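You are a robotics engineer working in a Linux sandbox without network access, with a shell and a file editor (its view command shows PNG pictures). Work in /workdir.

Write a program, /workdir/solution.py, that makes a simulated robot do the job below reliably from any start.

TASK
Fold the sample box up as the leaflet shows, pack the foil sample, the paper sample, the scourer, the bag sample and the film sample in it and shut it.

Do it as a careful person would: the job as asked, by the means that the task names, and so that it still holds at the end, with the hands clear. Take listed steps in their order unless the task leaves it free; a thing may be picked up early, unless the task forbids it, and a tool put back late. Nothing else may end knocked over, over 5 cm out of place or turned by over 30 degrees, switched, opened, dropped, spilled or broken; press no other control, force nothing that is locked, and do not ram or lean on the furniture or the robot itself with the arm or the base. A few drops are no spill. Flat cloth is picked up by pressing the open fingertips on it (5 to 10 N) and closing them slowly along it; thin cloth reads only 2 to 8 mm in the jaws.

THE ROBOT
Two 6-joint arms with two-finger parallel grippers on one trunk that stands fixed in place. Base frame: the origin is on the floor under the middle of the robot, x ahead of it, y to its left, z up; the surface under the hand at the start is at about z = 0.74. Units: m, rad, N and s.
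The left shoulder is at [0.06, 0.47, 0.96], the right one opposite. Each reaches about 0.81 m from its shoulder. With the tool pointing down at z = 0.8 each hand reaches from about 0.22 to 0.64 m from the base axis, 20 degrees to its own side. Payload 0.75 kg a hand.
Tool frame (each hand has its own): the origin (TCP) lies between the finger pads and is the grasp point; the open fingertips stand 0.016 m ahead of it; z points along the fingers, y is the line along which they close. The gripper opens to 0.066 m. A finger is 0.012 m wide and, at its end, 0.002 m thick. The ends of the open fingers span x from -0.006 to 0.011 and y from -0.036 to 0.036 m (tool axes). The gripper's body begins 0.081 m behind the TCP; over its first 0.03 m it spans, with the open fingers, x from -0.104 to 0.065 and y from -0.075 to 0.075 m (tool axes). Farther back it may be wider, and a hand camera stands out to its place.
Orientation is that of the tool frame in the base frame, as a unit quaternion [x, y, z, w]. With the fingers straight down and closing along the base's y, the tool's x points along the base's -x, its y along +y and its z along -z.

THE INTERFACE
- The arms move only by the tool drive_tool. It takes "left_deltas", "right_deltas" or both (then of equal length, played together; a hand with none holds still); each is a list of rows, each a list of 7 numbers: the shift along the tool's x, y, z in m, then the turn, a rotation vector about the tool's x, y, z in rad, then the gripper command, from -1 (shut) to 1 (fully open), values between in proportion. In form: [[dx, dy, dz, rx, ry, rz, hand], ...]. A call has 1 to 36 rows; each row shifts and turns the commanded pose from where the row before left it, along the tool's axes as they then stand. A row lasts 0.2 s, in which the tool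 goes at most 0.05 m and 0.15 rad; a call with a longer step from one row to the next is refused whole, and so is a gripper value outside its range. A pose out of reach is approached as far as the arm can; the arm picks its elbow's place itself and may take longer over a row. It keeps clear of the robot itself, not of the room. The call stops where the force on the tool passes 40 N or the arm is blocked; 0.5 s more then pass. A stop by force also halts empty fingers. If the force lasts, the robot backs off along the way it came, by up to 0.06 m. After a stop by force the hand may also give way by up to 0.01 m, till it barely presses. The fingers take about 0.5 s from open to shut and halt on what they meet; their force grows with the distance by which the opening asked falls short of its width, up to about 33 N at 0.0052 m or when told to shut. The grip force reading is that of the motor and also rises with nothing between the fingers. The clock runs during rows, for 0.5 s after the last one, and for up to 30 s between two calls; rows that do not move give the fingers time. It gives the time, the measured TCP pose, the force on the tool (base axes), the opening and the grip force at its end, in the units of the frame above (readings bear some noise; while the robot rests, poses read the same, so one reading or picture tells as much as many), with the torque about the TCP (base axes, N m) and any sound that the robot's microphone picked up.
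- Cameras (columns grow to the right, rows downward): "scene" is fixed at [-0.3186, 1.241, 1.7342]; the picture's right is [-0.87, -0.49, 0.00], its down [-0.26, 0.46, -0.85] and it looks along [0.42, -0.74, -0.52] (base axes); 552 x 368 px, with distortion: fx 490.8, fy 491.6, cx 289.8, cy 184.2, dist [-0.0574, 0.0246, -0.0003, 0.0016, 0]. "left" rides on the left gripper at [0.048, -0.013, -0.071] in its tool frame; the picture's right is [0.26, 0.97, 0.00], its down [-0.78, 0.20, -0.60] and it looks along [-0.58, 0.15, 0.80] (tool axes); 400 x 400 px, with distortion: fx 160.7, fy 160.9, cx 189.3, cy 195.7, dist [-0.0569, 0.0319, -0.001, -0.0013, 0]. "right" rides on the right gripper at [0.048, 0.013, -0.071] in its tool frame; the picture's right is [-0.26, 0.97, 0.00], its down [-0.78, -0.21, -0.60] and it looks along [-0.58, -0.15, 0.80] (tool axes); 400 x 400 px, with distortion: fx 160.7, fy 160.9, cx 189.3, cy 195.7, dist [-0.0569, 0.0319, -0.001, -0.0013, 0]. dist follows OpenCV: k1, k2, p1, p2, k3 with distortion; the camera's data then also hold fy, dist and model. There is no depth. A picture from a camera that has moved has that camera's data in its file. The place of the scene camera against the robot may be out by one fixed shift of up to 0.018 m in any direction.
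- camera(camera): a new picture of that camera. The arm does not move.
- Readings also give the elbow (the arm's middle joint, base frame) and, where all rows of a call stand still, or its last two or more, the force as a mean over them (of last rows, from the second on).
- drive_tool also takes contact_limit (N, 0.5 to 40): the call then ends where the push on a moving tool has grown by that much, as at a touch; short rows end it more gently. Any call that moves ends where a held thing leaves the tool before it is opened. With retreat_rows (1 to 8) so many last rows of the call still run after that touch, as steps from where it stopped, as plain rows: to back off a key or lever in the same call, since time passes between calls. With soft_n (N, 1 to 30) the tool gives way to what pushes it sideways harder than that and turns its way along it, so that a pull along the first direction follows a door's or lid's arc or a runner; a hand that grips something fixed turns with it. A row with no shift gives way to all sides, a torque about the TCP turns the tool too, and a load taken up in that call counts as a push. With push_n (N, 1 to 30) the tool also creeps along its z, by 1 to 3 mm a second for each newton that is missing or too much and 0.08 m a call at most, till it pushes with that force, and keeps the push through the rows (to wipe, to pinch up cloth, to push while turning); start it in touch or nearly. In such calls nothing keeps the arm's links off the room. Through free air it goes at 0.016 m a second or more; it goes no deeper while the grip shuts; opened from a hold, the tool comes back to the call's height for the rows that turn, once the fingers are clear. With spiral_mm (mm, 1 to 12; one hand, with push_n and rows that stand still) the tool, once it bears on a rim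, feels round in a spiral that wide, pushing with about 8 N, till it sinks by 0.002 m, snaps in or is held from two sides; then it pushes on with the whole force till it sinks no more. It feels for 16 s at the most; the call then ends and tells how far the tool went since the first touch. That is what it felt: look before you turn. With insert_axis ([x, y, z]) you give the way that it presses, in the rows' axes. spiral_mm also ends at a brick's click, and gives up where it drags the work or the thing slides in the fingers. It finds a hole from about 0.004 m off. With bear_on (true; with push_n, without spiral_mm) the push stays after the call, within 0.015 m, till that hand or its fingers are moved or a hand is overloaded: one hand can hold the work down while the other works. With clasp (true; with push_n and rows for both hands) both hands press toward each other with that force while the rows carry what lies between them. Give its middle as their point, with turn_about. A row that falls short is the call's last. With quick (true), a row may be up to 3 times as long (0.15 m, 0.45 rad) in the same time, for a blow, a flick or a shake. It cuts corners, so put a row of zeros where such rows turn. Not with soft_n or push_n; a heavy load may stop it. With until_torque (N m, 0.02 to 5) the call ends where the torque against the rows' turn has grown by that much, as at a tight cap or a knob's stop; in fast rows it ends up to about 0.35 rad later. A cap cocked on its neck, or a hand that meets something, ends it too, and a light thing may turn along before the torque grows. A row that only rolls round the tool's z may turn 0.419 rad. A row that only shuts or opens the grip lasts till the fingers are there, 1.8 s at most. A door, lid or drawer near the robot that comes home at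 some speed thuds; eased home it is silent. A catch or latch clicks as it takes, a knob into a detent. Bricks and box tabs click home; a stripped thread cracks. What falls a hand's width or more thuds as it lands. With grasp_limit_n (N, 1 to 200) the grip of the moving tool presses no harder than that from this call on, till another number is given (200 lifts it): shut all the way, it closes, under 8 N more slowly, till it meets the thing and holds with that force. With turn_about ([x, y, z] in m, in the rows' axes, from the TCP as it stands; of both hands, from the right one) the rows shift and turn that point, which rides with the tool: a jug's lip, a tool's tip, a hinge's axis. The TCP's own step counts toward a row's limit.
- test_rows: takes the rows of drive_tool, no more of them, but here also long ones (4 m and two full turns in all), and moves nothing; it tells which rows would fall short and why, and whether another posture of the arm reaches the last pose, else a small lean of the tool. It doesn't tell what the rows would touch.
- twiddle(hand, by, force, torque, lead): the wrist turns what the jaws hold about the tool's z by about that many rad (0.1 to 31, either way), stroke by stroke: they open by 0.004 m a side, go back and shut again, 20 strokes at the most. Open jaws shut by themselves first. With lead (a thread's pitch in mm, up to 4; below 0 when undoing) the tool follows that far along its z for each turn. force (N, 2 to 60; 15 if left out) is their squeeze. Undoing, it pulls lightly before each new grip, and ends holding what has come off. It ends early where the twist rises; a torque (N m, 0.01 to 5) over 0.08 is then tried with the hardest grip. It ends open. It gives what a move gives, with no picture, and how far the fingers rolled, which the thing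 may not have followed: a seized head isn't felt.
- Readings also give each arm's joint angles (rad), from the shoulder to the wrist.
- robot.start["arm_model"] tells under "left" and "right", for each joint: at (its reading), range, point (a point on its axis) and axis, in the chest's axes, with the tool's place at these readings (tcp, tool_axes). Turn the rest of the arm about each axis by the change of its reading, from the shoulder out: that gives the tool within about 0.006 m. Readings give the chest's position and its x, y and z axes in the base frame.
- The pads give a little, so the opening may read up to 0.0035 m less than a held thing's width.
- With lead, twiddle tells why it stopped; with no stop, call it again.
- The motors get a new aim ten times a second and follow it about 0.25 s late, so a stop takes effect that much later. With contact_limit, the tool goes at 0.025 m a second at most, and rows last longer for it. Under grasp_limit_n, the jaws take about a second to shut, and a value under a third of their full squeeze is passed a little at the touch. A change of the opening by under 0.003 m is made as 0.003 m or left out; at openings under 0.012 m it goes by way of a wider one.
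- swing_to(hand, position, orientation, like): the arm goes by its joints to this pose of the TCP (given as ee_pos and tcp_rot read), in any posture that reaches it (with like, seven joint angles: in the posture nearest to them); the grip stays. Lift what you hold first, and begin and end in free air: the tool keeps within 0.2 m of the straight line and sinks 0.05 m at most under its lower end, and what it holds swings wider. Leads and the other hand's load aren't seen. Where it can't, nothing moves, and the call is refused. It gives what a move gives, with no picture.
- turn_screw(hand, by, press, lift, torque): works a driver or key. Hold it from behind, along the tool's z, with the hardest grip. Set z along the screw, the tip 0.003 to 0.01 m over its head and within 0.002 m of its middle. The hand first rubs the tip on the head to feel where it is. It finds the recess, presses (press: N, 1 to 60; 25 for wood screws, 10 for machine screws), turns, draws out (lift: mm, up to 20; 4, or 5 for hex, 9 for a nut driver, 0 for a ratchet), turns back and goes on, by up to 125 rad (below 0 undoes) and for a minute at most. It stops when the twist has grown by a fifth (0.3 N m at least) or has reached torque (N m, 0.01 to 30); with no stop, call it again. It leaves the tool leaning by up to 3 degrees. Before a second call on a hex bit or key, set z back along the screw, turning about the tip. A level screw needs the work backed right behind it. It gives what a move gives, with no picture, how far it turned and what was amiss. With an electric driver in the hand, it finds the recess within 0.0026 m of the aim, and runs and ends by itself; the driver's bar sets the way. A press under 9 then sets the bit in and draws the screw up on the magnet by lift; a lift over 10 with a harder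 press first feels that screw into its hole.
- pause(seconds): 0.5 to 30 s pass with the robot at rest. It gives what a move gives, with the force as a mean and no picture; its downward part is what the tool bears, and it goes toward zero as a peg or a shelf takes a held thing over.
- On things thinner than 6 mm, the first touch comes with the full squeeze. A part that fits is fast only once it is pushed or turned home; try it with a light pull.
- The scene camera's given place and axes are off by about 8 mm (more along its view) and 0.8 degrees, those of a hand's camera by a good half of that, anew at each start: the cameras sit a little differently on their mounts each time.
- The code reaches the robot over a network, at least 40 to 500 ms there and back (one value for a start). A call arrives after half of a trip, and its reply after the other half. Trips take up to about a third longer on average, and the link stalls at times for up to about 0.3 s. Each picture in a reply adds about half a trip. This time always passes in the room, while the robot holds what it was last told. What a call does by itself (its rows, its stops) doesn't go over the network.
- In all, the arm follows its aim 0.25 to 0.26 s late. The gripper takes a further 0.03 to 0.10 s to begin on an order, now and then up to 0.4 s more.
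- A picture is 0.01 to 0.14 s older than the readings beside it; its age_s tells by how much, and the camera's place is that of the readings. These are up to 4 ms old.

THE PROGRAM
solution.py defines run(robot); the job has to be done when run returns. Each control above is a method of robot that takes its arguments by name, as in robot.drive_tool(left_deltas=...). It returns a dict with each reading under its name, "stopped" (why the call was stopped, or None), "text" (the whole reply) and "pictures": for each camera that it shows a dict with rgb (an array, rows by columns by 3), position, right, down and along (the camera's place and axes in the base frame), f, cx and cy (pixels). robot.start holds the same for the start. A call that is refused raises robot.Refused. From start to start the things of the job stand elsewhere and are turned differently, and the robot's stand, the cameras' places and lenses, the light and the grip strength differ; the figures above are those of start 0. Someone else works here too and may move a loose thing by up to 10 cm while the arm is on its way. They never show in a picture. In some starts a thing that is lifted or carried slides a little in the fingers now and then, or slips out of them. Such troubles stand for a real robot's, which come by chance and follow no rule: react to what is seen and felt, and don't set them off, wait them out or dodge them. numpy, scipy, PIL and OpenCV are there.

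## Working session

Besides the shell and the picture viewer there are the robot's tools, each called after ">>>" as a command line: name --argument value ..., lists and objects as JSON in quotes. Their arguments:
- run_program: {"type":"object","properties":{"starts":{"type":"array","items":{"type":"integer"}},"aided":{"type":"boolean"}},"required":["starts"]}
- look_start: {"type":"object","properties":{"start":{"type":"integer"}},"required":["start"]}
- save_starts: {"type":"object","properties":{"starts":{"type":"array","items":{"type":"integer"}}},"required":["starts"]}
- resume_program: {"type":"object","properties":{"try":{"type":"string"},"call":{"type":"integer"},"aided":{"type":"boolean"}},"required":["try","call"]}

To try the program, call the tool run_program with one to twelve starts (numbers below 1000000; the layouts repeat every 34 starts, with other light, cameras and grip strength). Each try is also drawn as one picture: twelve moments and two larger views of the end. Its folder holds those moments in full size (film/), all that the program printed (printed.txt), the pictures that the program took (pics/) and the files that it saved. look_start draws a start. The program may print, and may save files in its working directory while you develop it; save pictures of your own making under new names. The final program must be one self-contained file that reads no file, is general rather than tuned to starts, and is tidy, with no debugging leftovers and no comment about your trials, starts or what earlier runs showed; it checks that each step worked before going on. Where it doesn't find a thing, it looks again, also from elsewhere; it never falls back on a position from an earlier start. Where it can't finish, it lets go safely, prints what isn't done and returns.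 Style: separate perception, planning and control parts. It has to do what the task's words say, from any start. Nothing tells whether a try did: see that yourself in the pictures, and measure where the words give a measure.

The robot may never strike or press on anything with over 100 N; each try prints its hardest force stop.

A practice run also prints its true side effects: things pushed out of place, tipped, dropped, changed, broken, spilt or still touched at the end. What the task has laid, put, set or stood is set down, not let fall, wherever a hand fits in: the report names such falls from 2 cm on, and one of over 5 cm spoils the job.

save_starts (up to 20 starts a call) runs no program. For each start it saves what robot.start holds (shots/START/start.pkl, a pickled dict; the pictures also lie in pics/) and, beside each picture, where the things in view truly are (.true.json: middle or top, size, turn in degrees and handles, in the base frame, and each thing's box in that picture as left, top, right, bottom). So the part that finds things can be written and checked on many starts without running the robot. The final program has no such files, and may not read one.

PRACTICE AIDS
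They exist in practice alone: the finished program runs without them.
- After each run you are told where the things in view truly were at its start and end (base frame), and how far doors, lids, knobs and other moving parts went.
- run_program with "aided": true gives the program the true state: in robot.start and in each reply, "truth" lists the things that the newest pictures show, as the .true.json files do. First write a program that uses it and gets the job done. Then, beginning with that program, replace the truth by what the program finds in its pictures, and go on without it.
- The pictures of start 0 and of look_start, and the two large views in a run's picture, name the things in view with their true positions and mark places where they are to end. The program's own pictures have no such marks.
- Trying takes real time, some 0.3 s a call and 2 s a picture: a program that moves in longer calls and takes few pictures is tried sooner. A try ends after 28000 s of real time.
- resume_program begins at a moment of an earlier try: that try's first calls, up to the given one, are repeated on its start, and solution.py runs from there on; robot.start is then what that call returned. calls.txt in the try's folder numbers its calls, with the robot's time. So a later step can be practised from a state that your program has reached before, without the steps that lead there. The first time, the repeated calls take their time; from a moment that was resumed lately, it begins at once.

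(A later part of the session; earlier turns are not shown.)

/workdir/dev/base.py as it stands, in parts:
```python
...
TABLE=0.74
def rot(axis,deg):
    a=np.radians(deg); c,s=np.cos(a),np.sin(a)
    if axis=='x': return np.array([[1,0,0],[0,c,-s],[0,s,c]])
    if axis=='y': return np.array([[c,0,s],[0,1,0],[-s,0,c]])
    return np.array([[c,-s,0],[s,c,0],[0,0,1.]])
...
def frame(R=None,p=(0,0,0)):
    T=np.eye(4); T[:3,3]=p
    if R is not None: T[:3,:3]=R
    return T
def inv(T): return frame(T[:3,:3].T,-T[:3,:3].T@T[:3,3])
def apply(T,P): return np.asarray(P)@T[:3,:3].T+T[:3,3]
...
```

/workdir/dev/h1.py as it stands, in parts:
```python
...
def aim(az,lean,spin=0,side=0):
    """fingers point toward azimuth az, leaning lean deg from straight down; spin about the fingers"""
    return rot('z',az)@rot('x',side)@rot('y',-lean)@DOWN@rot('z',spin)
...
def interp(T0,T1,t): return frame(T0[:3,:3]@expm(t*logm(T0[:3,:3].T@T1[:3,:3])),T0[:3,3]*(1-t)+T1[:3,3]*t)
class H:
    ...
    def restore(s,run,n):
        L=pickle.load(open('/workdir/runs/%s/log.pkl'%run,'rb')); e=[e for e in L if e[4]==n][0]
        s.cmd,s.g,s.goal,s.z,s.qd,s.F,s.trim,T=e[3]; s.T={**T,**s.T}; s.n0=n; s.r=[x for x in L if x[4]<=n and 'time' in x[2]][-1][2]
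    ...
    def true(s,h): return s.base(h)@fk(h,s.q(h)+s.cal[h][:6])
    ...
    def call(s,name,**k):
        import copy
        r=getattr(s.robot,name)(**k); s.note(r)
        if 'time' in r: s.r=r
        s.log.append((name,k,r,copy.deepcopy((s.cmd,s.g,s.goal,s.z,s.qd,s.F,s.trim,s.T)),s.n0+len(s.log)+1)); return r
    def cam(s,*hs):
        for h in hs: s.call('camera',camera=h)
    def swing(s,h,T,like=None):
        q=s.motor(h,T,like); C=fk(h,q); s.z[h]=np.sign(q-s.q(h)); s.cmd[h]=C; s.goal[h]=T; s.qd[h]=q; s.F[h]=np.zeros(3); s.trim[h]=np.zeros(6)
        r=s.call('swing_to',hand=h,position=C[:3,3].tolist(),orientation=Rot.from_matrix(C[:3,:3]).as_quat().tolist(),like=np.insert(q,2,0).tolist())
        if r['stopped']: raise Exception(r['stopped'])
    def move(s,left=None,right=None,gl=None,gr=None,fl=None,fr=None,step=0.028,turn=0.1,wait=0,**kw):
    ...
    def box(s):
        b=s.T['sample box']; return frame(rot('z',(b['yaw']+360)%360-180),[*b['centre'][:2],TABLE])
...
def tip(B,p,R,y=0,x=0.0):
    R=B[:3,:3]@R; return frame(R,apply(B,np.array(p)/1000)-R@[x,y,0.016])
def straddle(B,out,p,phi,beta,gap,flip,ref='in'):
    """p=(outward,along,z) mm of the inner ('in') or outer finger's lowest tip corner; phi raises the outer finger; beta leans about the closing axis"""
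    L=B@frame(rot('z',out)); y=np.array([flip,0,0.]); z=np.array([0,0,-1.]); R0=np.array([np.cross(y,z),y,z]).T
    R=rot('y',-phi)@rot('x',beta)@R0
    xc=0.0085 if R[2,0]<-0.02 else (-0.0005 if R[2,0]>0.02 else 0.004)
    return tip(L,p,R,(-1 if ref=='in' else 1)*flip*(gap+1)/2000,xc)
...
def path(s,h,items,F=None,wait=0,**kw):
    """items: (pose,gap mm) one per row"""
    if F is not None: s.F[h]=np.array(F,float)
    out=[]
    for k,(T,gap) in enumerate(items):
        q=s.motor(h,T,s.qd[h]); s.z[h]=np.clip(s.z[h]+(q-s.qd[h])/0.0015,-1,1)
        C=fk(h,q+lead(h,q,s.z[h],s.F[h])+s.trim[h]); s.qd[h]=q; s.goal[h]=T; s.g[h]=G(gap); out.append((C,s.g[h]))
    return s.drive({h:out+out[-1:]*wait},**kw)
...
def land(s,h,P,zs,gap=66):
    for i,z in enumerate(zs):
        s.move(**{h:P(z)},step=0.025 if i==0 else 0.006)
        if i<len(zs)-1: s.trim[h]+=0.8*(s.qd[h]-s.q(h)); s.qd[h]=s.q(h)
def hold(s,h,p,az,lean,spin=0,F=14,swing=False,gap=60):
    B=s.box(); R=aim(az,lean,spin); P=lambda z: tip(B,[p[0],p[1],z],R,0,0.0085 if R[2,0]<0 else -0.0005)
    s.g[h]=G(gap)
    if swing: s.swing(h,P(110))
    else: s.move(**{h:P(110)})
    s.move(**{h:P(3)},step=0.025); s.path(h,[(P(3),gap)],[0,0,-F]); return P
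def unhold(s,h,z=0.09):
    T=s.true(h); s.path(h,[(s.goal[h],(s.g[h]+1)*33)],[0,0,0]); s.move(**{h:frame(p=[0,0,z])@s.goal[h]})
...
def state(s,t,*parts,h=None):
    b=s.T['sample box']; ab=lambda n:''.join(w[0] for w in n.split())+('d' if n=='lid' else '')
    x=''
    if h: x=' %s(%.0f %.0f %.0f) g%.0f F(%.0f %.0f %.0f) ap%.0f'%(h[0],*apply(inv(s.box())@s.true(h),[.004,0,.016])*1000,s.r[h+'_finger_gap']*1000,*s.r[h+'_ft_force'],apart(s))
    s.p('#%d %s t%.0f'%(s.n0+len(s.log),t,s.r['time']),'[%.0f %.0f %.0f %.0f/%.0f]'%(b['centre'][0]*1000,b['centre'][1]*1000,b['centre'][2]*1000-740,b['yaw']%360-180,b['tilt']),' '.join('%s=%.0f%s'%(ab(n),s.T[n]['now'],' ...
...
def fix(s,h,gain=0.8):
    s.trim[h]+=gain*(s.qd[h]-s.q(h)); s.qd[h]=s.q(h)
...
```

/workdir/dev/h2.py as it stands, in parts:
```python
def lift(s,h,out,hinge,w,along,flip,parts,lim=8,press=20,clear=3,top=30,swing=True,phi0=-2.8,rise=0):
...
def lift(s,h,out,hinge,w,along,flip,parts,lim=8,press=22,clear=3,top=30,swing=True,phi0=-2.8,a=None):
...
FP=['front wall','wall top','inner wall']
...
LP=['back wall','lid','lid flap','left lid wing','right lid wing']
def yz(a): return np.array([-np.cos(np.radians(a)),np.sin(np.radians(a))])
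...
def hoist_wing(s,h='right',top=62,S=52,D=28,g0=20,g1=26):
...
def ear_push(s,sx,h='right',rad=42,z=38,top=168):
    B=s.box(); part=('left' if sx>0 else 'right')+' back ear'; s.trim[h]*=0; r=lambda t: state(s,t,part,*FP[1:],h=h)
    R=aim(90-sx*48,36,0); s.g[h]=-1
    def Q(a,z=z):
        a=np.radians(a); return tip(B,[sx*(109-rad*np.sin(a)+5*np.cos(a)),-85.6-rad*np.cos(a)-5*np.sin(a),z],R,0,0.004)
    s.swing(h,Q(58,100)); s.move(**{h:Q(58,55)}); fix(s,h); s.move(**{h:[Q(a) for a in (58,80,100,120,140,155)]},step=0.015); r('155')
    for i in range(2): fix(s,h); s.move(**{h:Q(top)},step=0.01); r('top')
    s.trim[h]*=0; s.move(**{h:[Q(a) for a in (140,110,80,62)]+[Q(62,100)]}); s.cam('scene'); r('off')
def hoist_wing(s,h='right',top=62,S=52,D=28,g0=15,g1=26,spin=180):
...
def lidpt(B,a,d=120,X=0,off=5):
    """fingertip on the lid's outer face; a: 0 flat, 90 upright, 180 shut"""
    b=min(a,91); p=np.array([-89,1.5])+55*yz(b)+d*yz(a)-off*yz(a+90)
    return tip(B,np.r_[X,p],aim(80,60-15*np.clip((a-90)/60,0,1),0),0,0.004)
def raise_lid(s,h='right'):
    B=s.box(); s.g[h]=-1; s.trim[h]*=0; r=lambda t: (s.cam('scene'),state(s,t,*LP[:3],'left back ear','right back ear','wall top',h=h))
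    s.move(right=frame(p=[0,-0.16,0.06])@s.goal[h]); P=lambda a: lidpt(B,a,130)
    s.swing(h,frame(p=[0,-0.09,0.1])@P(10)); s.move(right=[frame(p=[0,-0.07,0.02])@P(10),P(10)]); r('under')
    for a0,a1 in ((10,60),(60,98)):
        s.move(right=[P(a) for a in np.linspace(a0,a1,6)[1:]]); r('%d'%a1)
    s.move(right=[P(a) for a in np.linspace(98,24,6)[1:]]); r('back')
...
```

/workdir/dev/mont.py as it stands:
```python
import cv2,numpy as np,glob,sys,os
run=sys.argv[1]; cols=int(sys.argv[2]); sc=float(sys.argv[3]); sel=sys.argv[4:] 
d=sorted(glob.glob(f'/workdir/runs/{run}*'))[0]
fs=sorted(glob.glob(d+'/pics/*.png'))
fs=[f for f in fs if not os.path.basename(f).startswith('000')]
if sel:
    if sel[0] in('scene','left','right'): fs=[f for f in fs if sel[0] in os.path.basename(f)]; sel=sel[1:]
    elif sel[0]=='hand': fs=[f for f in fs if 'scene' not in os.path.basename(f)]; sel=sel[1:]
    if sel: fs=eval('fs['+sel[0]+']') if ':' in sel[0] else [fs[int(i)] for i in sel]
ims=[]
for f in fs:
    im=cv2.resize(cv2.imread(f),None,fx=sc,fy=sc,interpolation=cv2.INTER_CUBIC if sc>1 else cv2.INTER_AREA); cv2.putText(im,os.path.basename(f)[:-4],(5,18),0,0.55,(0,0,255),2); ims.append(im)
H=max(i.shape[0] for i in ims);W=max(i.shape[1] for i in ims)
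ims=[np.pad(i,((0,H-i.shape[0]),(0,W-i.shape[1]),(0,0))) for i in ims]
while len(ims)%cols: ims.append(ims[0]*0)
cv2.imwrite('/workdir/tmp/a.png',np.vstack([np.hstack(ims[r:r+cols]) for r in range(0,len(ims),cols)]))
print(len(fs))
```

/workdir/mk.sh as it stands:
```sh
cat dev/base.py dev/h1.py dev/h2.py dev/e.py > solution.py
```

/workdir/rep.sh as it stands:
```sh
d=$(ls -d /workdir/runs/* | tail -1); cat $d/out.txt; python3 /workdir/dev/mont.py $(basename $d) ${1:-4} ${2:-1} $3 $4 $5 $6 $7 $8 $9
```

View /workdir/tmp/a.png

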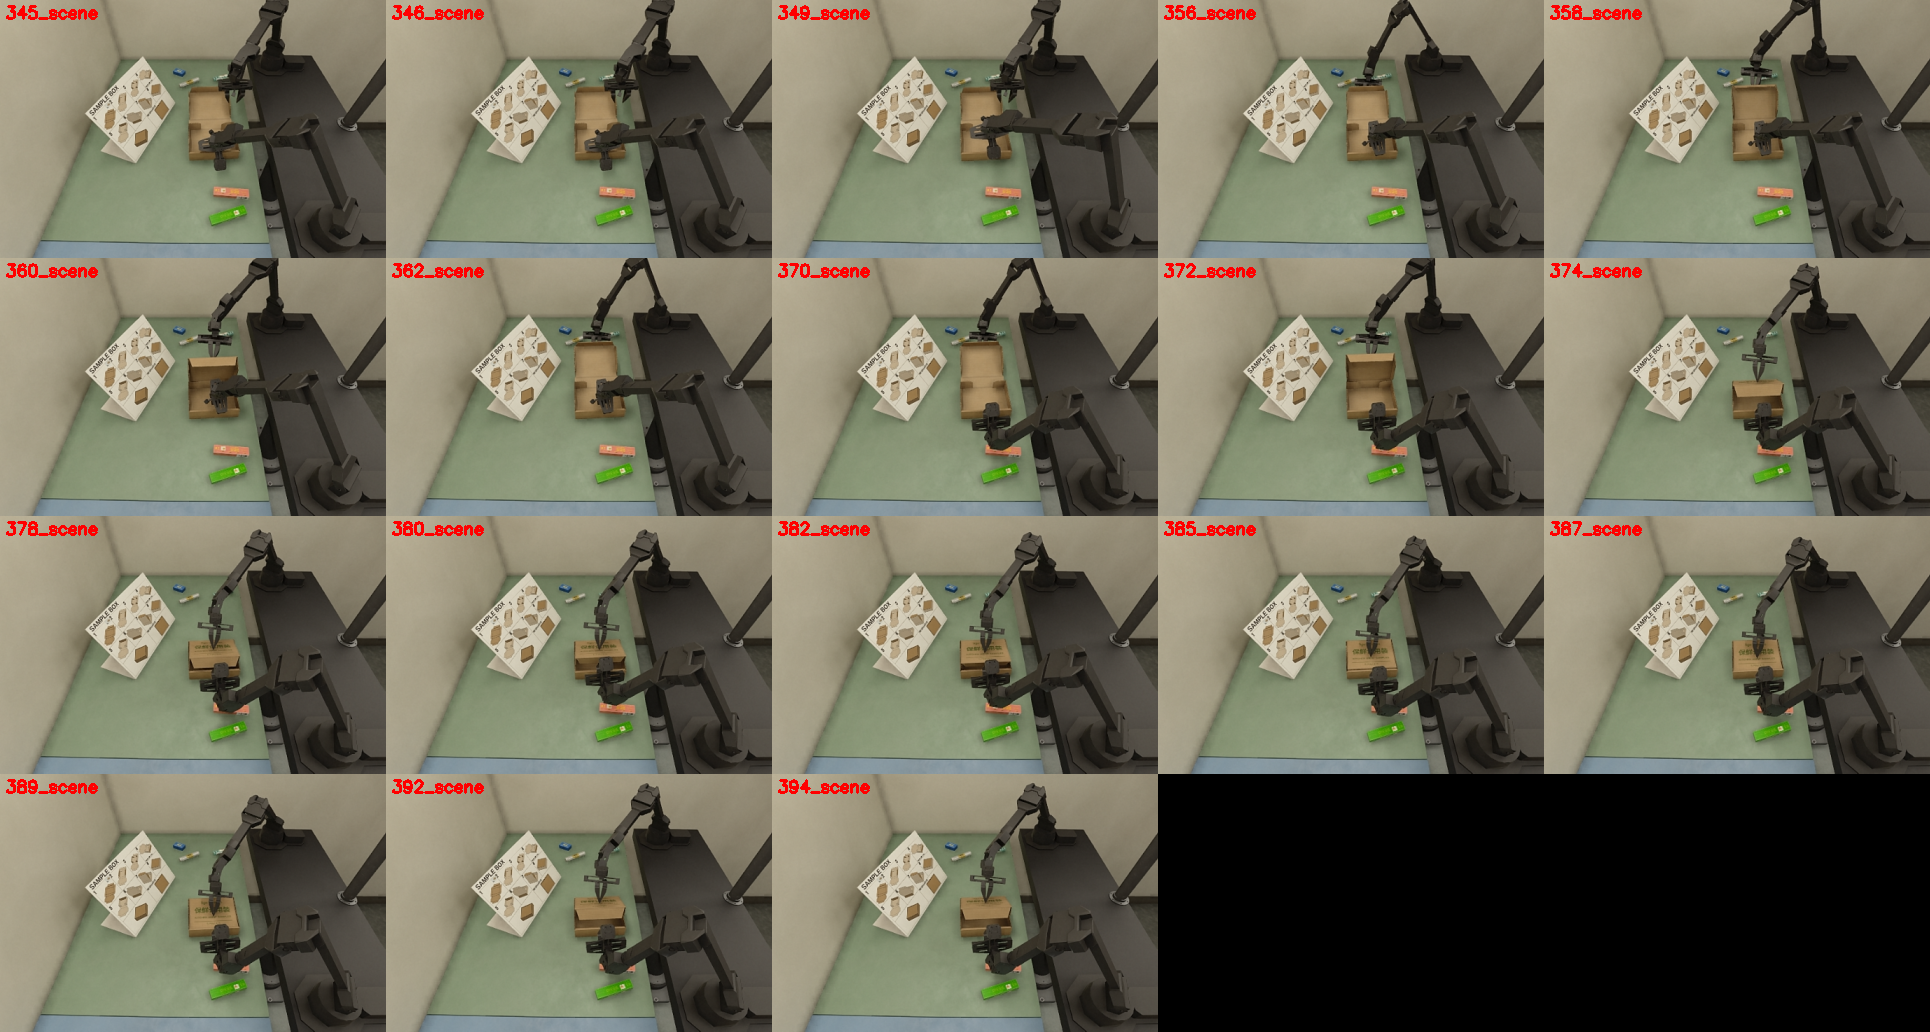

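```bash
cd /workdir; cat >> dev/h2.py <<'E'
def sweep_flap(s,h='right',goal=112,pre=5):
    out,hinge,w,flip=-90,312,49,-1; parts=['lid flap','lid']
    B=s.box(); th=np.radians(s.T[parts[0]]['now']); s.trim[h]*=0; s.g[h]=1; k=w/55.4; L=B@frame(rot('z',out))
    def Q(u,z,phi=-5): return straddle(B,out,[hinge+u,0,z],phi,0,66,flip,'out')
    def angle():
        T=s.true(h); p=apply(inv(L)@T,[0.004,np.sign(T[:3,1]@L[:3,0])*.0335,.016])*1000; u,z=p[0]-hinge,p[2]-1.5
        return np.degrees(np.arctan2(z,u)+np.arcsin(2.5/np.hypot(u,z)))
    r=lambda t: state(s,t+' a%.0f'%angle(),*parts,h=h)
    z0=max(w*np.sin(th)-13,2); s.move(**{h:Q(w+8,70)}); land(s,h,lambda z:Q(w+8,z),(25,z0))
    s.move(**{h:[Q(w*np.cos(th)-pre,z0)]+[Q(w*np.cos(t)-pre,max(z0,min(w*np.sin(t)-13,30*k))) for t in np.radians([25,35,45,60]) if t>th]},step=0.008); r('60')
    t=np.radians(goal-4); E=Q(36*np.cos(t),36*np.sin(t)+1.5)
    fix(s,h,0.6); s.move(**{h:[Q(2,32),E]},step=0.012); r('end')
    for i in range(2):
        if angle()>goal-4: break
        fix(s,h); s.move(**{h:E},step=0.01); r('end')
    s.trim[h]*=0; s.move(**{h:[Q(10,40),Q(34,44),Q(38,85)]},step=0.025); r('off')
def flappt(B,e,th,r,lean=72):
    p=np.array([-89,56.5])+168*yz(180-e)+r*yz(180-e+th)-4*yz(270-e+th)
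    return tip(B,np.r_[0,p],aim(-85,lean,0),0,0.004)
def close(s,h='right',E=25):
    B=s.box(); s.g[h]=-1; s.trim[h]*=0; r=lambda t,k=h: (s.cam('scene'),state(s,t,*LP[:3],h=k))
    P=lambda a: lidpt(B,a); L=lambda y,z: tip(B,[0,y,z],aim(-85,72,0),0,0.004)
    s.g['left']=-1; s.swing('left',L(100,110)); land(s,'left',lambda z:L(78,z),(85,72,63)); s.path('left',[(L(78,62),0)],[0,0,-12]); r('hold','left')
    s.move(right=[P(a) for a in np.linspace(24,140,12)[1:]]); fix(s,h); s.move(right=[P(148),P(180-E)],step=.012); r('E')
    s.path('left',[(L(78,64),0)],[0,0,0]); s.move(left=[L(100,72),L(132,84),L(128,122),flappt(B,E,35,40)]); fix(s,'left'); r('ready','left')
    s.move(left=[flappt(B,E,t,38) for t in (50,65,80,92,103)],step=0.01); r('tuck','left'); fix(s,'left',.7)
    s.move(left=[L(74,80),L(75,69)],right=[P(162),P(168)],step=0.006); r('168','left')
    s.move(left=L(110,78)); r('out'); s.move(right=[P(174),P(179)],step=0.006); r('179')
    s.path(h,[(P(180),0)],[0,0,-8],wait=2); r('F8')
    s.path(h,[(P(178),0)],[0,0,0]); s.move(right=frame(p=[0,-0.02,0.06])@P(180)); r('off'); s.call('pause',seconds=20); r('wait')
E
cat > dev/e.py <<'E'
def exp(s):
    s.restore('079_start8',239); s.cam('scene'); P=['lid flap','lid','back wall']
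    for i in range(3):
        lift(s,'right',-90,312,49,0,-1,P,top=33,swing=i==0)
        if s.T[P[0]]['now']>11: break
    sweep_flap(s)
    unhold(s,'left'); hold(s,'left',(0,0),-80,30,spin=90,F=20,gap=2); state(s,'hold',*FP)
    ear_push(s,1,top=160); hoist_wing(s)
    raise_lid(s); unhold(s,'left',0.12); close(s)
E
sh mk.sh; python3 dev/dry.py 079_start8 239; cut -c1-120 tmp/dry/out.txt | tail -11
```

```text
dry ok 127 min apart,t (1, 69)
#318 back t101 [418 27 1 -1/0] bw=-0 ld=0 lf=0 lbe=76 rbe=82 wt=88 r(0 -260 75) g0 F(-3 -1 -8) ap243
#326 hold t109 [418 27 1 -1/0] bw=-0 ld=0 lf=0 l(-7 82 49) g0 F(1 -1 18) ap340
#329 E t115 [418 27 1 -1/0] bw=-0 ld=0 lf=0 r(1 19 114) g0 F(-3 -1 -8) ap86
#332 ready t118 [418 27 1 -1/0] bw=-0 ld=0 lf=0 l(-0 102 123) g0 F(1 -1 18) ap80
#334 tuck t119 [418 27 1 -1/0] bw=-0 ld=0 lf=0 l(-0 75 91) g0 F(1 -1 18) ap57
#336 168 t121 [418 27 1 -1/0] bw=-0 ld=0 lf=0 l(1 76 71) g0 F(1 -1 18) ap46
#338 out t122 [418 27 1 -1/0] bw=-0 ld=0 lf=0 r(1 30 89) g0 F(-3 -1 -8) ap79
#340 179 t124 [418 27 1 -1/0] bw=-0 ld=0 lf=0 r(1 33 66) g0 F(-3 -1 -8) ap78
#342 F8 t125 [418 27 1 -1/0] bw=-0 ld=0 lf=0 r(-3 28 53) g0 F(-3 -1 -8) ap88
#345 off t127 [418 27 1 -1/0] bw=-0 ld=0 lf=0 r(2 10 143) g0 F(-3 -1 -8) ap110
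#347 wait t127 [418 27 1 -1/0] bw=-0 ld=0 lf=0 r(2 10 143) g0 F(-3 -1 -8) ap110
```

```bash
cd /workdir; python3 - <<'E'
s=open('dev/e.py').read()
s=s.replace("hold(s,'left',(0,0),-80,30,spin=90,F=20,gap=2); state(s,'hold',*FP)\n    ear_push(s,1,top=160); hoist_wing(s)","hold(s,'left',(-50,5),-70,30,spin=90,F=20,gap=2); state(s,'hold',*FP)\n    ear_push(s,1,top=160); unhold(s,'left'); hold(s,'left',(20,5),-80,30,spin=90,F=20,gap=2); hoist_wing(s)")
open('dev/e.py','w').write(s)
E
sh mk.sh; python3 dev/dry.py 079_start8 239
```

```text
dry ok 133 min apart,t (25, 87)
```

>>> resume_program --try "runs/079_start8" --call 239 --aided true

```text
start 8: the program ran to its end; ended at 597 s after 95 calls; force stops 0; side effects: trial box lid is still touched; picture: runs/084_start8/film.png
truly, at the start (base frame, m): sample box middle [0.435, 0.021, 0.741], turned -179.0 degrees; foil sample middle [0.352, 0.297, 0.751], turned -5.0 degrees; sample box inside top [0.435, 0.019, 0.743], turned -179.0 degrees; paper sample middle [0.37, 0.386, 0.751], turned -163.0 degrees; scourer middle [0.618, -0.522, 0.751], turned 153.0 degrees; bag sample middle [0.338, -0.469, 0.753], turned 20.0 degrees; film sample middle [0.549, -0.414, 0.753], turned 32.0 degrees; sample box lid flap middle [0.439, -0.315, 0.741], turned to 0.0 degrees (shut 90.0, open 0.0); sample box lid middle [0.437, -0.208, 0.741], turned to 0.0 degrees (shut 90.0, open 0.0); sample box left lid wing middle [0.563, -0.21, 0.741], turned to 0.0 degrees (shut 90.0, open 0.0); sample box right lid wing middle [0.311, -0.213, 0.741], turned to 0.0 degrees (shut 90.0, open 0.0); sample box right side middle [0.298, 0.019, 0.741], turned to 0.0 degrees (shut 90.0, open 0.0); sample box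 right front ear middle [0.297, 0.134, 0.741], turned to -0.0 degrees (shut 90.0, open 0.0); sample box back wall middle [0.436, -0.096, 0.741], turned to -0.0 degrees (shut 90.0, open 0.0); sample box front wall middle [0.433, 0.137, 0.741], turned to -0.0 degrees (shut 90.0, open 0.0); sample box right back ear middle [0.3, -0.096, 0.741], turned to 0.0 degrees (shut 90.0, open 0.0)
truly, at the end (base frame, m): sample box middle [0.422, 0.003, 0.742], turned 180.0 degrees; foil sample middle [0.352, 0.297, 0.751], turned -5.0 degrees; paper sample middle [0.37, 0.386, 0.751], turned -163.0 degrees; scourer middle [0.618, -0.522, 0.751], turned 153.0 degrees; bag sample middle [0.338, -0.469, 0.753], turned 20.0 degrees; film sample middle [0.549, -0.414, 0.753], turned 32.0 degrees; sample box lid flap middle [0.422, 0.08, 0.867], turned to 43.0 degrees (shut 90.0, open 0.0); sample box lid middle [0.422, -0.016, 0.835], turned to 68.0 degrees (shut 90.0, open 0.0); sample box wall top middle [0.422, 0.089, 0.797], turned to 88.0 degrees (shut 90.0, open 0.0); sample box front wall middle [0.422, 0.092, 0.769], turned to 89.5 degrees (shut 90.0, open 0.0); sample box inner wall middle [0.422, 0.085, 0.77], turned to 91.3 degrees (shut 90.0, open 0.0); sample box left lid wing middle [0.527, -0.004, 0.817], turned to 88.5 degrees (shut 90.0, open 0.0); sample box right side middle [0.312, 0.003, 0.769], turned to 89.1 degrees (shut 90.0, open 0.0); sample box left side middle [0.531, 0.002, 0.769], turned to 89.1 degrees (shut 90.0, open 0.0); leaflet middle [0.782, -0.072, 0.873], turned -110.0 degrees
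truly, parts that move: sample box lid flap turns from 90 (shut) to 0 (open) degrees: 0 at the start, 0 to 112.6 on the way, 43 at the end; sample box lid turns from 90 (shut) to 0 (open) degrees: 0 at the start, -1.1 to 87.7 on the way, 68 at the end; sample box left lid wing turns from 90 (shut) to 0 (open) degrees: 0 at the start, 0 to 171.5 on the way, 88.5 at the end; sample box right lid wing turns from 90 (shut) to 0 (open) degrees: 0 at the start, 0 to 172 on the way, 90 at the end; sample box right side turns from 90 (shut) to 0 (open) degrees: 0 at the start, 0 to 89.2 on the way, 89.1 at the end; sample box right front ear turns from 90 (shut) to 0 (open) degrees: -0 at the start, -0 to 90.2 on the way, 89.6 at the end; sample box back wall turns from 90 (shut) to 0 (open) degrees: -0 at the start, -0.1 to 90.5 on the way, 90.5 at the end; sample box front wall turns from 90 (shut) to 0 (open) degrees: -0 at the start, -0 to 90.3 on the way, 89.5 at the end
```

```bash
cd /workdir; sh rep.sh 5 0.7
```

```text
#249 A-15.4 | g61.6/4 A-11.4 | 15: g49.4/1 A-10.5 3/0/-0 F12 t448 [417 28 1 -1/0] lf=3 ld=0 bw=-0
#259 A-14.9 | g64.3/3 A-13.2 | 15: g58.9/6 A-13.5 24/0/-0 F20 | 30: g55.6/5 A-11.8 42/0/-0 F20 | 33: g54.0/5 A-11.4 45/0/-0 F22 t465 [417 28 1 -1/0] lf=20 ld=0 bw=-0
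#263 60 a44 t472 [417 28 1 -1/0] lf=54 ld=0 r(1 -306 27) g66 F(-4 -10 -6) ap111
#264 end a111 t474 [417 28 1 -1/0] lf=113 ld=2 r(2 -269 38) g66 F(-10 -12 3) ap77
#265 off a66 t476 [417 28 1 -1/0] lf=56 ld=0 r(-0 -318 88) g66 F(-2 -0 -10) ap137
#270 hold t483 [419 23 2 -1/0] fw=90 wt=88 iw=91
#273 155 t490 [420 24 2 0/0] lbe=154 wt=88 iw=91 r(86 -55 39) g0 F(-16 -14 4) ap41
#274 top t492 [420 24 2 0/0] lbe=160 wt=88 iw=91 r(89 -51 37) g0 F(-17 -14 4) ap40
#275 top t493 [420 25 2 0/0] lbe=159 wt=88 iw=91 r(88 -52 37) g0 F(-1 -3 -5) ap40
#277 off t495 [420 25 2 0/0] lbe=90 wt=88 iw=91 r(72 -115 98) g0 F(-3 -1 -9) ap100
#287 grip t510 [422 21 1 0/0] bw=-0? ld=0 lf=56? lbe=90? rbe=82 wt=88 r(-105 -189 12) g2 F(4 0 9) ap156
#289 up t513 [422 21 1 0/0] bw=-0? ld=4 lf=56? lbe=90 rbe=83 wt=88 r(-105 -171 59) g2 F(-11 -18 0) ap106
#291 up t516 [422 21 1 0/0] bw=61 ld=4 lf=56? lbe=90 rbe=88? wt=88 r(-105 -122 95) g2 F(-14 -25 2) ap30
#295 off t521 [422 21 1 0/0] bw=18? ld=-1? lf=56? lbe=90 rbe=83 wt=88 r(-105 -146 126) g36 F(-0 -2 -9) ap125
#299 under t530 [422 21 1 0/0] bw=18? ld=-1 lf=56 lbe=90 rbe=83? wt=88 r(0 -273 29) g1 F(-10 -1 7) ap273
#301 60 t534 [422 21 1 0/0] bw=56 ld=7 lf=56 lbe=90? rbe=83? wt=88 r(-1 -186 158) g1 F(-2 -2 -10) ap175
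#303 98 t536 [422 21 1 0/0] bw=89 ld=9 lf=56 lbe=90? rbe=83? wt=88 r(1 -77 184) g1 F(-12 -10 2) ap83
#305 back t540 [422 21 1 0/0] bw=89? ld=-0 lf=56 lbe=90? rbe=83? wt=88 r(1 -259 73) g1 F(2 1 5) ap248
#313 hold t551 [422 21 1 0/0] bw=31? ld=-0 lf=56 l(-1 77 61) g0 F(1 -0 10) ap334
#316 E t558 [422 21 2 0/0] bw=90? ld=64 lf=56 r(1 19 113) g0 F(-12 -15 4) ap74
#319 ready t561 [422 25 1 0/0] bw=90? ld=63 lf=56 l(0 99 121) g0 F(-10 4 3) ap80
#321 tuck t564 [421 0 2 0/0] bw=90? ld=68 lf=65 l(1 96 95) g0 F(-11 7 6) ap54
#323 168 t566 [422 0 2 0/0] bw=90? ld=79 lf=58 l(0 96 70) g0 F(-12 4 9) ap45
#325 out t568 [421 0 1 0/0] bw=90? ld=79 lf=57 r(0 51 88) g0 F(-11 -12 6) ap77
#327 179 t571 [423 4 2 0/0] bw=90? ld=86 lf=36 r(-1 54 69) g0 F(-11 -14 10) ap72
#329 F8 t572 [423 4 1 0/0] bw=90? ld=88 lf=24 r(-1 53 67) g0 F(-5 -4 10) ap72
#332 off t575 [422 3 1 0/0] bw=90? ld=70 lf=43 r(1 34 121) g0 F(13 14 -7) ap101
#334 wait t596 [422 3 2 0/0] bw=90? ld=68 lf=43 r(-1 31 125) g0 F(6 5 -5) ap104
20
```

View /workdir/tmp/a.png

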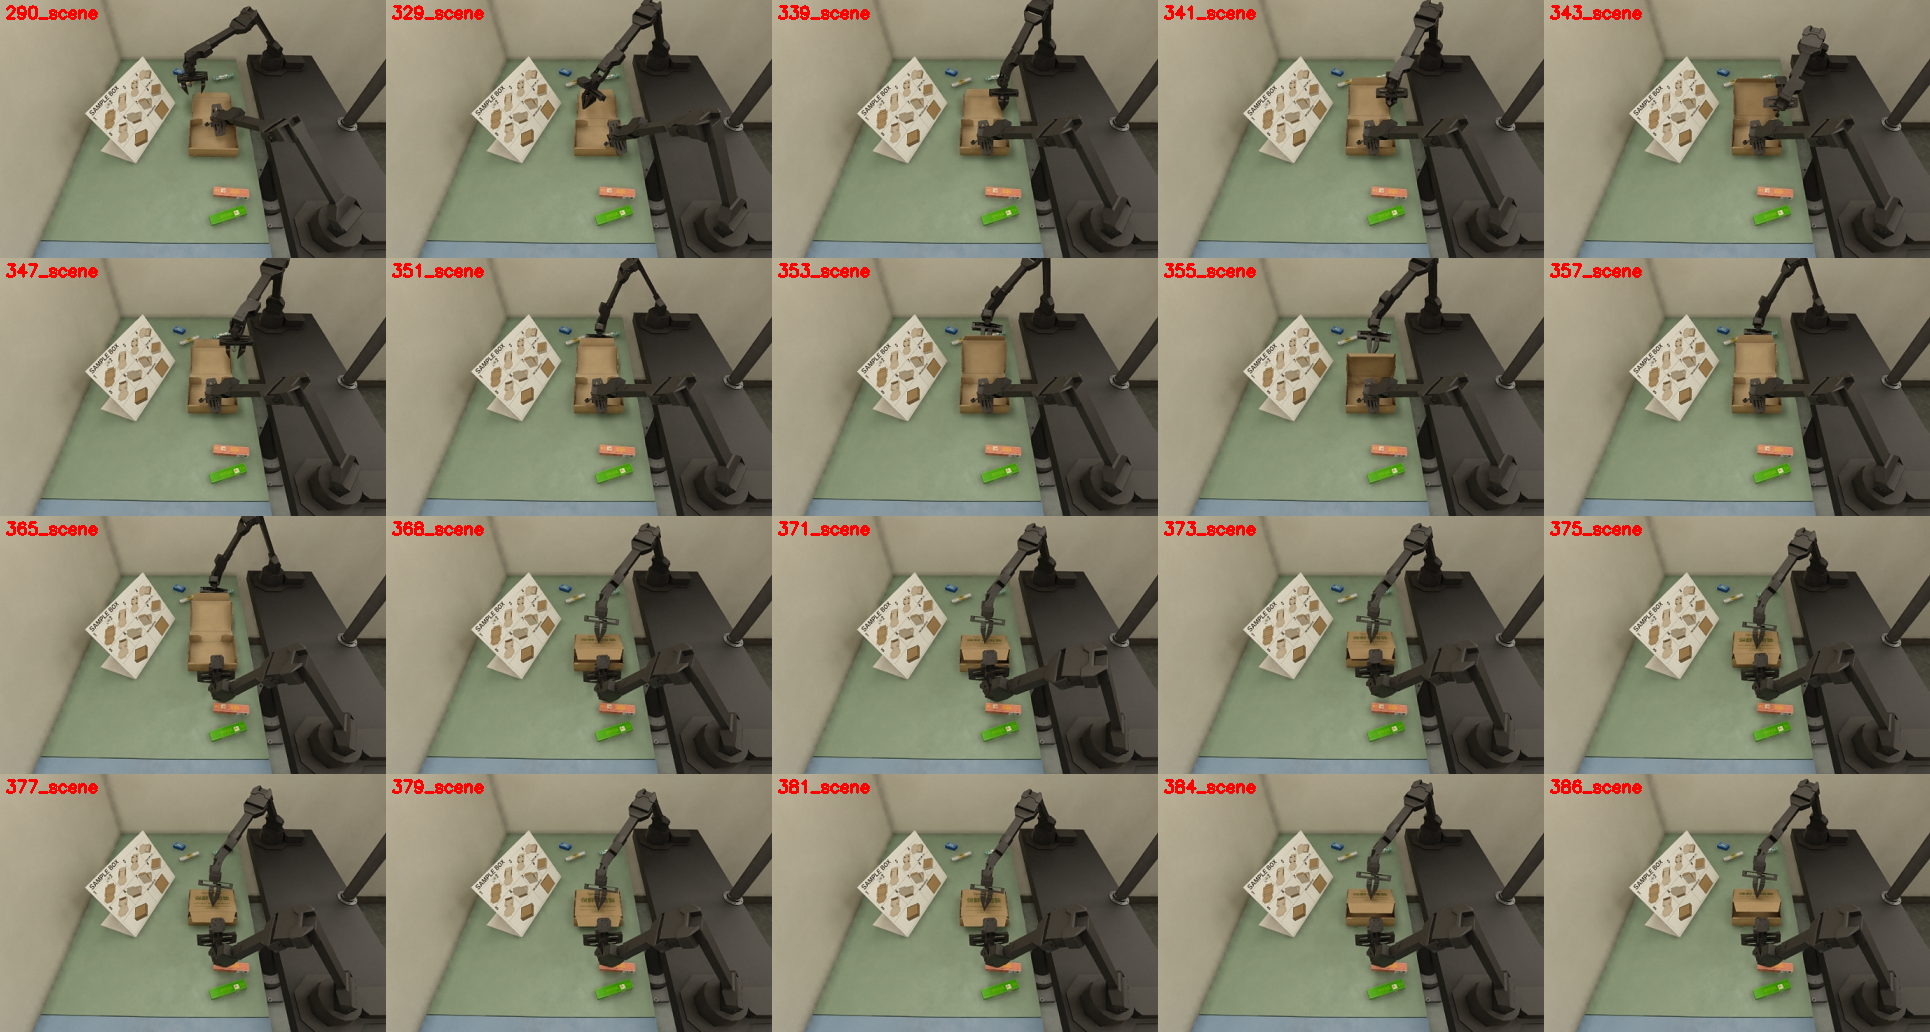

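```bash
cd /workdir; cat >> dev/h2.py <<'E'
def lidgrip(B,a,flip=1):
    """upper finger on the lid's outer face, lower finger behind the back wall; a: 0 flat, 90 upright, 180 shut"""
    d=np.interp(a,[10,40,95],[138,115,60]); gap=np.interp(a,[40,85],[0,66])
    U=np.array([-89,1.5])+55*yz(min(a,90))+d*yz(a)-3*yz(a+90)
    lean=min(56,np.degrees(np.arccos(np.clip((U[0]+91.5)/67,-1,1)))) if a>90 else 56
    return straddle(B,90,[U[0],0,U[1]],lean,0,gap,flip,'out'),gap
def close(s,h='right',E=25,flip=-1):
    B=s.box(); s.g[h]=-1; s.trim[h]*=0; r=lambda t,k=h: (s.cam('scene'),state(s,t,*LP[:3],h=k))
    P=lambda a: lidgrip(B,a,flip); L=lambda y,z: tip(B,[0,y,z],aim(-85,72,0),0,0.004)
    s.g['left']=-1; s.swing('left',L(100,110)); land(s,'left',lambda z:L(78,z),(85,72,63)); s.path('left',[(L(78,62),0)],[0,0,-12]); r('hold','left')
    s.move(right=frame(p=[0,-0.16,0.06])@s.goal[h])
    s.swing(h,frame(p=[0,-0.09,0.1])@P(10)[0]); s.move(right=[frame(p=[0,-0.07,0.02])@P(10)[0],P(10)[0]]); r('under')
    s.path(h,[P(a) for a in np.linspace(10,90,17)[1:]]); r('90')
    s.path(h,[P(a) for a in np.linspace(90,140,11)[1:]]); r('140'); fix(s,h); s.path(h,[P(a) for a in np.linspace(140,180-E,5)[1:]]); r('E')
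    s.path('left',[(L(78,64),0)],[0,0,0]); s.move(left=[L(100,72),L(132,84),L(128,125),flappt(B,E,25,36)]); fix(s,'left'); r('ready','left')
    s.move(left=[flappt(B,E,t,32) for t in (50,65,80,92,105)],step=0.01); r('tuck','left'); fix(s,'left',.7)
    s.move(left=[flappt(B,e,105,32) for e in (22,19,16)],step=0.006); r('down','left')
    s.path(h,[P(a) for a in (158,162,166,170)]); r('170')
    s.move(left=L(110,78)); r('out'); s.path(h,[P(a) for a in (173,176,179)]); r('179')
    s.path(h,[P(180)],[0,0,-8],wait=2); r('F8')
    s.path(h,[P(178)],[0,0,0]); s.move(right=frame(p=[0,-0.02,0.07])@P(180)[0]); r('off'); s.call('pause',seconds=20); r('wait')
E
cat > dev/e.py <<'E'
def exp(s):
    s.restore('084_start8',295); s.cam('scene')
    unhold(s,'left',0.12); s.cam('scene'); close(s)
E
sh mk.sh; python3 dev/dry.py 084_start8 295;  cut -c1-120 tmp/dry/out.txt | tail -14
```

```text
#305 hold t9 [422 21 1 0/0] bw=18 ld=-1 lf=56 l(-7 82 48) g0 F(3 -4 19) ap229
#309 under t15 [422 21 1 0/0] bw=18 ld=-1 lf=56 r(6 -278 35) g0 F(-0 -2 -9) ap357
#311 90 t18 [422 21 1 0/0] bw=18 ld=-1 lf=56 r(4 -107 100) g66 F(-0 -2 -9) ap186
#313 140 t21 [422 21 1 0/0] bw=18 ld=-1 lf=56 r(8 -61 102) g66 F(-0 -2 -9) ap141Traceback (most recent call last):
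  File "/workdir/dev/dry.py", line 39, in <module>
    m=Mock(); run(m); print('dry ok',round(m.t),'min apart,t',m.minap)
              ~~~^^^
  File "<string>", line 166, in run
  File "<string>", line 769, in exp
  File "<string>", line 759, in close
  File "<string>", line 186, in path
  File "<string>", line 99, in motor
Exception: unreachable right [ 0.418 -0.055  0.822] [0.657 0.648 1.581 0.953 0.672 3.099]
```

```bash
cd /workdir; sed -i 's/close(s)$/close(s,flip=1)/' dev/e.py; sh mk.sh; python3 dev/dry.py 084_start8 295;  cut -c1-120 tmp/dry/out.txt | tail -14
```

```text
dry ok 35 min apart,t (90, 1)
#305 hold t9 [422 21 1 0/0] bw=18 ld=-1 lf=56 l(-7 82 48) g0 F(3 -4 19) ap229
#309 under t15 [422 21 1 0/0] bw=18 ld=-1 lf=56 r(6 -278 35) g0 F(-0 -2 -9) ap357
#311 90 t18 [422 21 1 0/0] bw=18 ld=-1 lf=56 r(4 -107 100) g66 F(-0 -2 -9) ap186
#313 140 t21 [422 21 1 0/0] bw=18 ld=-1 lf=56 r(8 -61 102) g66 F(-0 -2 -9) ap141
#315 E t22 [422 21 1 0/0] bw=18 ld=-1 lf=56 r(-5 -66 49) g66 F(-0 -2 -9) ap117
#318 ready t25 [422 21 1 0/0] bw=18 ld=-1 lf=56 l(2 97 145) g0 F(3 -4 19) ap138
#320 tuck t27 [422 21 1 0/0] bw=18 ld=-1 lf=56 l(-3 74 85) g0 F(3 -4 19) ap108
#322 down t29 [422 21 1 0/0] bw=18 ld=-1 lf=56 l(0 79 69) g0 F(3 -4 19) ap112
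#324 170 t30 [422 21 1 0/0] bw=18 ld=-1 lf=56 r(-4 -64 39) g66 F(-0 -2 -9) ap106
#326 out t31 [422 21 1 0/0] bw=18 ld=-1 lf=56 r(-4 -64 39) g66 F(-0 -2 -9) ap137
#328 179 t32 [422 21 1 0/0] bw=18 ld=-1 lf=56 r(-4 -64 32) g66 F(-0 -2 -9) ap133
#330 F8 t33 [422 21 1 0/0] bw=18 ld=-1 lf=56 r(-8 -69 24) g66 F(-0 -2 -9) ap138
#333 off t35 [422 21 1 0/0] bw=18 ld=-1 lf=56 r(-1 -85 119) g66 F(-0 -2 -9) ap165
#335 wait t35 [422 21 1 0/0] bw=18 ld=-1 lf=56 r(-1 -85 119) g66 F(-0 -2 -9) ap165
```

>>> resume_program --try "runs/084_start8" --call 295 --aided true

```text
start 8: the program ran to its end; ended at 591 s after 40 calls; force stops 0; side effects: trial box lid is still touched; picture: runs/085_start8/film.png
truly, at the start (base frame, m): sample box middle [0.435, 0.021, 0.741], turned -179.0 degrees; foil sample middle [0.352, 0.297, 0.751], turned -5.0 degrees; sample box inside top [0.435, 0.019, 0.743], turned -179.0 degrees; paper sample middle [0.37, 0.386, 0.751], turned -163.0 degrees; scourer middle [0.618, -0.522, 0.751], turned 153.0 degrees; bag sample middle [0.338, -0.469, 0.753], turned 20.0 degrees; film sample middle [0.549, -0.414, 0.753], turned 32.0 degrees; sample box lid flap middle [0.439, -0.315, 0.741], turned to 0.0 degrees (shut 90.0, open 0.0); sample box lid middle [0.437, -0.208, 0.741], turned to 0.0 degrees (shut 90.0, open 0.0); sample box left lid wing middle [0.563, -0.21, 0.741], turned to 0.0 degrees (shut 90.0, open 0.0); sample box right lid wing middle [0.311, -0.213, 0.741], turned to 0.0 degrees (shut 90.0, open 0.0); sample box right side middle [0.298, 0.019, 0.741], turned to 0.0 degrees (shut 90.0, open 0.0); sample box right front ear middle [0.297, 0.134, 0.741], turned to -0.0 degrees (shut 90.0, open 0.0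); sample box back wall middle [0.436, -0.096, 0.741], turned to -0.0 degrees (shut 90.0, open 0.0); sample box front wall middle [0.433, 0.137, 0.741], turned to -0.0 degrees (shut 90.0, open 0.0); sample box right back ear middle [0.3, -0.096, 0.741], turned to 0.0 degrees (shut 90.0, open 0.0)
truly, at the end (base frame, m): sample box middle [0.42, 0.046, 0.742], turned -179.0 degrees; foil sample middle [0.352, 0.297, 0.751], turned -5.0 degrees; sample box inside top [0.42, 0.044, 0.743], turned -179.0 degrees; paper sample middle [0.37, 0.386, 0.751], turned -163.0 degrees; scourer middle [0.618, -0.522, 0.751], turned 153.0 degrees; bag sample middle [0.338, -0.469, 0.753], turned 20.0 degrees; film sample middle [0.549, -0.414, 0.753], turned 32.0 degrees; sample box wall top middle [0.419, 0.132, 0.797], turned to 88.0 degrees (shut 90.0, open 0.0); sample box lid middle [0.421, -0.029, 0.868], turned to 49.4 degrees (shut 90.0, open 0.0); sample box front wall middle [0.419, 0.135, 0.769], turned to 89.5 degrees (shut 90.0, open 0.0); sample box back wall middle [0.421, -0.054, 0.767], turned to 66.1 degrees (shut 90.0, open 0.0); sample box left lid wing middle [0.526, -0.007, 0.862], turned to 88.5 degrees (shut 90.0, open 0.0); sample box lid flap middle [0.42, 0.029, 0.951], turned to 46.1 degrees (shut 90.0, open 0.0); sample box right lid wing middle [0.316, -0.009, 0.862], turned to 90.0 degrees (shut 90.0, open 0.0); sample box left back ear middle [0.501, -0.039, 0.769], turned to 89.7 degrees (shut 90.0, open 0.0); sample box right back ear middle [0.341, -0.042, 0.769], turned to 87.9 degrees (shut 90.0, open 0.0)
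truly, parts that move: sample box lid flap turns from 90 (shut) to 0 (open) degrees: 0 at the start, 0 to 112.6 on the way, 46.1 at the end; sample box lid turns from 90 (shut) to 0 (open) degrees: 0 at the start, -1.1 to 72.2 on the way, 49.4 at the end; sample box left lid wing turns from 90 (shut) to 0 (open) degrees: 0 at the start, 0 to 88.5 on the way, 88.5 at the end; sample box right lid wing turns from 90 (shut) to 0 (open) degrees: 0 at the start, 0 to 92.8 on the way, 90 at the end; sample box right side turns from 90 (shut) to 0 (open) degrees: 0 at the start, 0 to 89.2 on the way, 89.1 at the end; sample box right front ear turns from 90 (shut) to 0 (open) degrees: -0 at the start, -0 to -0 on the way, -0 at the end; sample box back wall turns from 90 (shut) to 0 (open) degrees: -0 at the start, -0.1 to 90.5 on the way, 66.1 at the end; sample box front wall turns from 90 (shut) to 0 (open) degrees: -0 at the start, -0 to 90.3 on the way, 89.5 at the end
```

```bash
cd /workdir; sh rep.sh 6 0.55
```

```text
#305 hold t533 [423 20 1 0/0] bw=18 ld=-1 lf=56? l(0 78 61) g0 F(-0 -1 10) ap228
#309 under t541 [423 20 2 0/0] bw=19 ld=-1 lf=56 r(-2 -281 32) g1 F(-12 -1 7) ap356
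#311 90 t546 [423 20 2 0/0] bw=84 ld=8 lf=56 r(0 -113 93) g65 F(-12 -8 5) ap179
#313 140 t549 [423 20 2 0/0] bw=90 ld=45 lf=56 r(3 -71 75) g65 F(-2 -5 -7) ap129
#315 E t551 [423 20 1 0/0] bw=90 ld=63 lf=56 r(2 -64 66) g65 F(-13 -12 4) ap112
#318 ready t554 [421 24 1 0/0] bw=90 ld=63 lf=56 l(2 97 130) g0 F(-4 4 -7) ap134
#320 tuck t557 [421 23 1 -1/0] bw=90 ld=64 lf=98 l(4 72 97) g0 F(-11 11 8) ap104
#322 down t559 [421 23 1 -1/0] bw=90 ld=64 lf=95 l(1 73 73) g0 F(-10 7 9) ap105
#324 170 t561 [424 29 1 0/0] bw=90 ld=65 lf=101 r(2 -65 69) g66 F(-15 -17 13) ap99
#326 out t563 [423 29 1 1/0] bw=89 ld=71 lf=53 r(1 -65 64) g66 F(-10 -10 9) ap129
#328 179 t565 [424 29 1 1/0] bw=90 ld=70 lf=50 r(1 -63 66) g65 F(-16 -19 14) ap130
#330 F8 t566 [424 29 1 1/0] bw=90 ld=71 lf=48 r(1 -63 64) g66 F(2 -2 20) ap131
#333 off t569 [420 46 1 1/0] bw=67 ld=49 lf=46 r(0 -107 116) g66 F(16 13 -4) ap163
#335 wait t590 [420 46 2 1/0] bw=66 ld=49 lf=46 r(-0 -108 120) g66 F(5 4 -3) ap163
17
```

View /workdir/tmp/a.png

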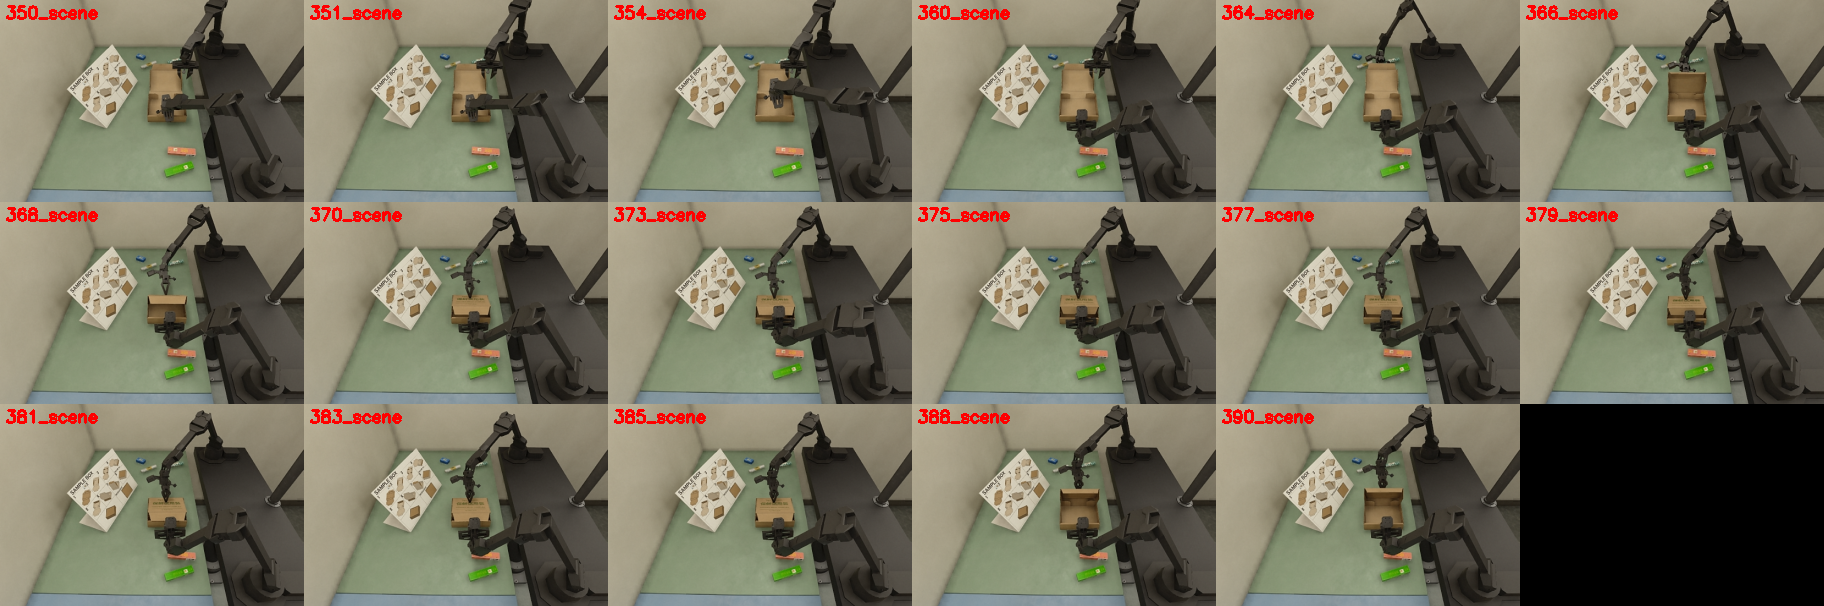

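```bash
cd /workdir; cat > dev/e.py <<'E'
def exp(s):
    s.restore('085_start8',318); s.cam('scene'); h='right'; E=25; flip=1
    B=frame(rot('z',0),[.422,.022,TABLE]); r=lambda t,k=h: (s.cam('scene'),state(s,t,*LP[:3],h=k))
    P=lambda a: lidgrip(B,a,flip); L=lambda y,z: tip(B,[0,y,z],aim(-85,72,0),0,0.004)
    s.move(left=[flappt(B,E,t,31) for t in (50,65,80,92,105)],step=0.01); r('tuck','left'); fix(s,'left',.7)
    s.move(left=[L(73,90),L(74,80),L(76,71)],right=[P(161)[0],P(166)[0],P(171)[0]],step=0.006); r('171','left'); r('171')
    s.move(left=L(110,78)); r('out'); s.path(h,[P(a) for a in (173,176,179)]); r('179')
    s.path(h,[P(180)],[0,0,-8],wait=2); r('F8')
    s.path(h,[P(178)],[0,0,0]); s.move(right=frame(p=[0,-0.02,0.07])@P(180)[0]); r('off'); s.call('pause',seconds=30); r('wait')
E
sh mk.sh; python3 dev/dry.py 085_start8 318
```

```text
dry ok 9 min apart,t (100, 4)
```

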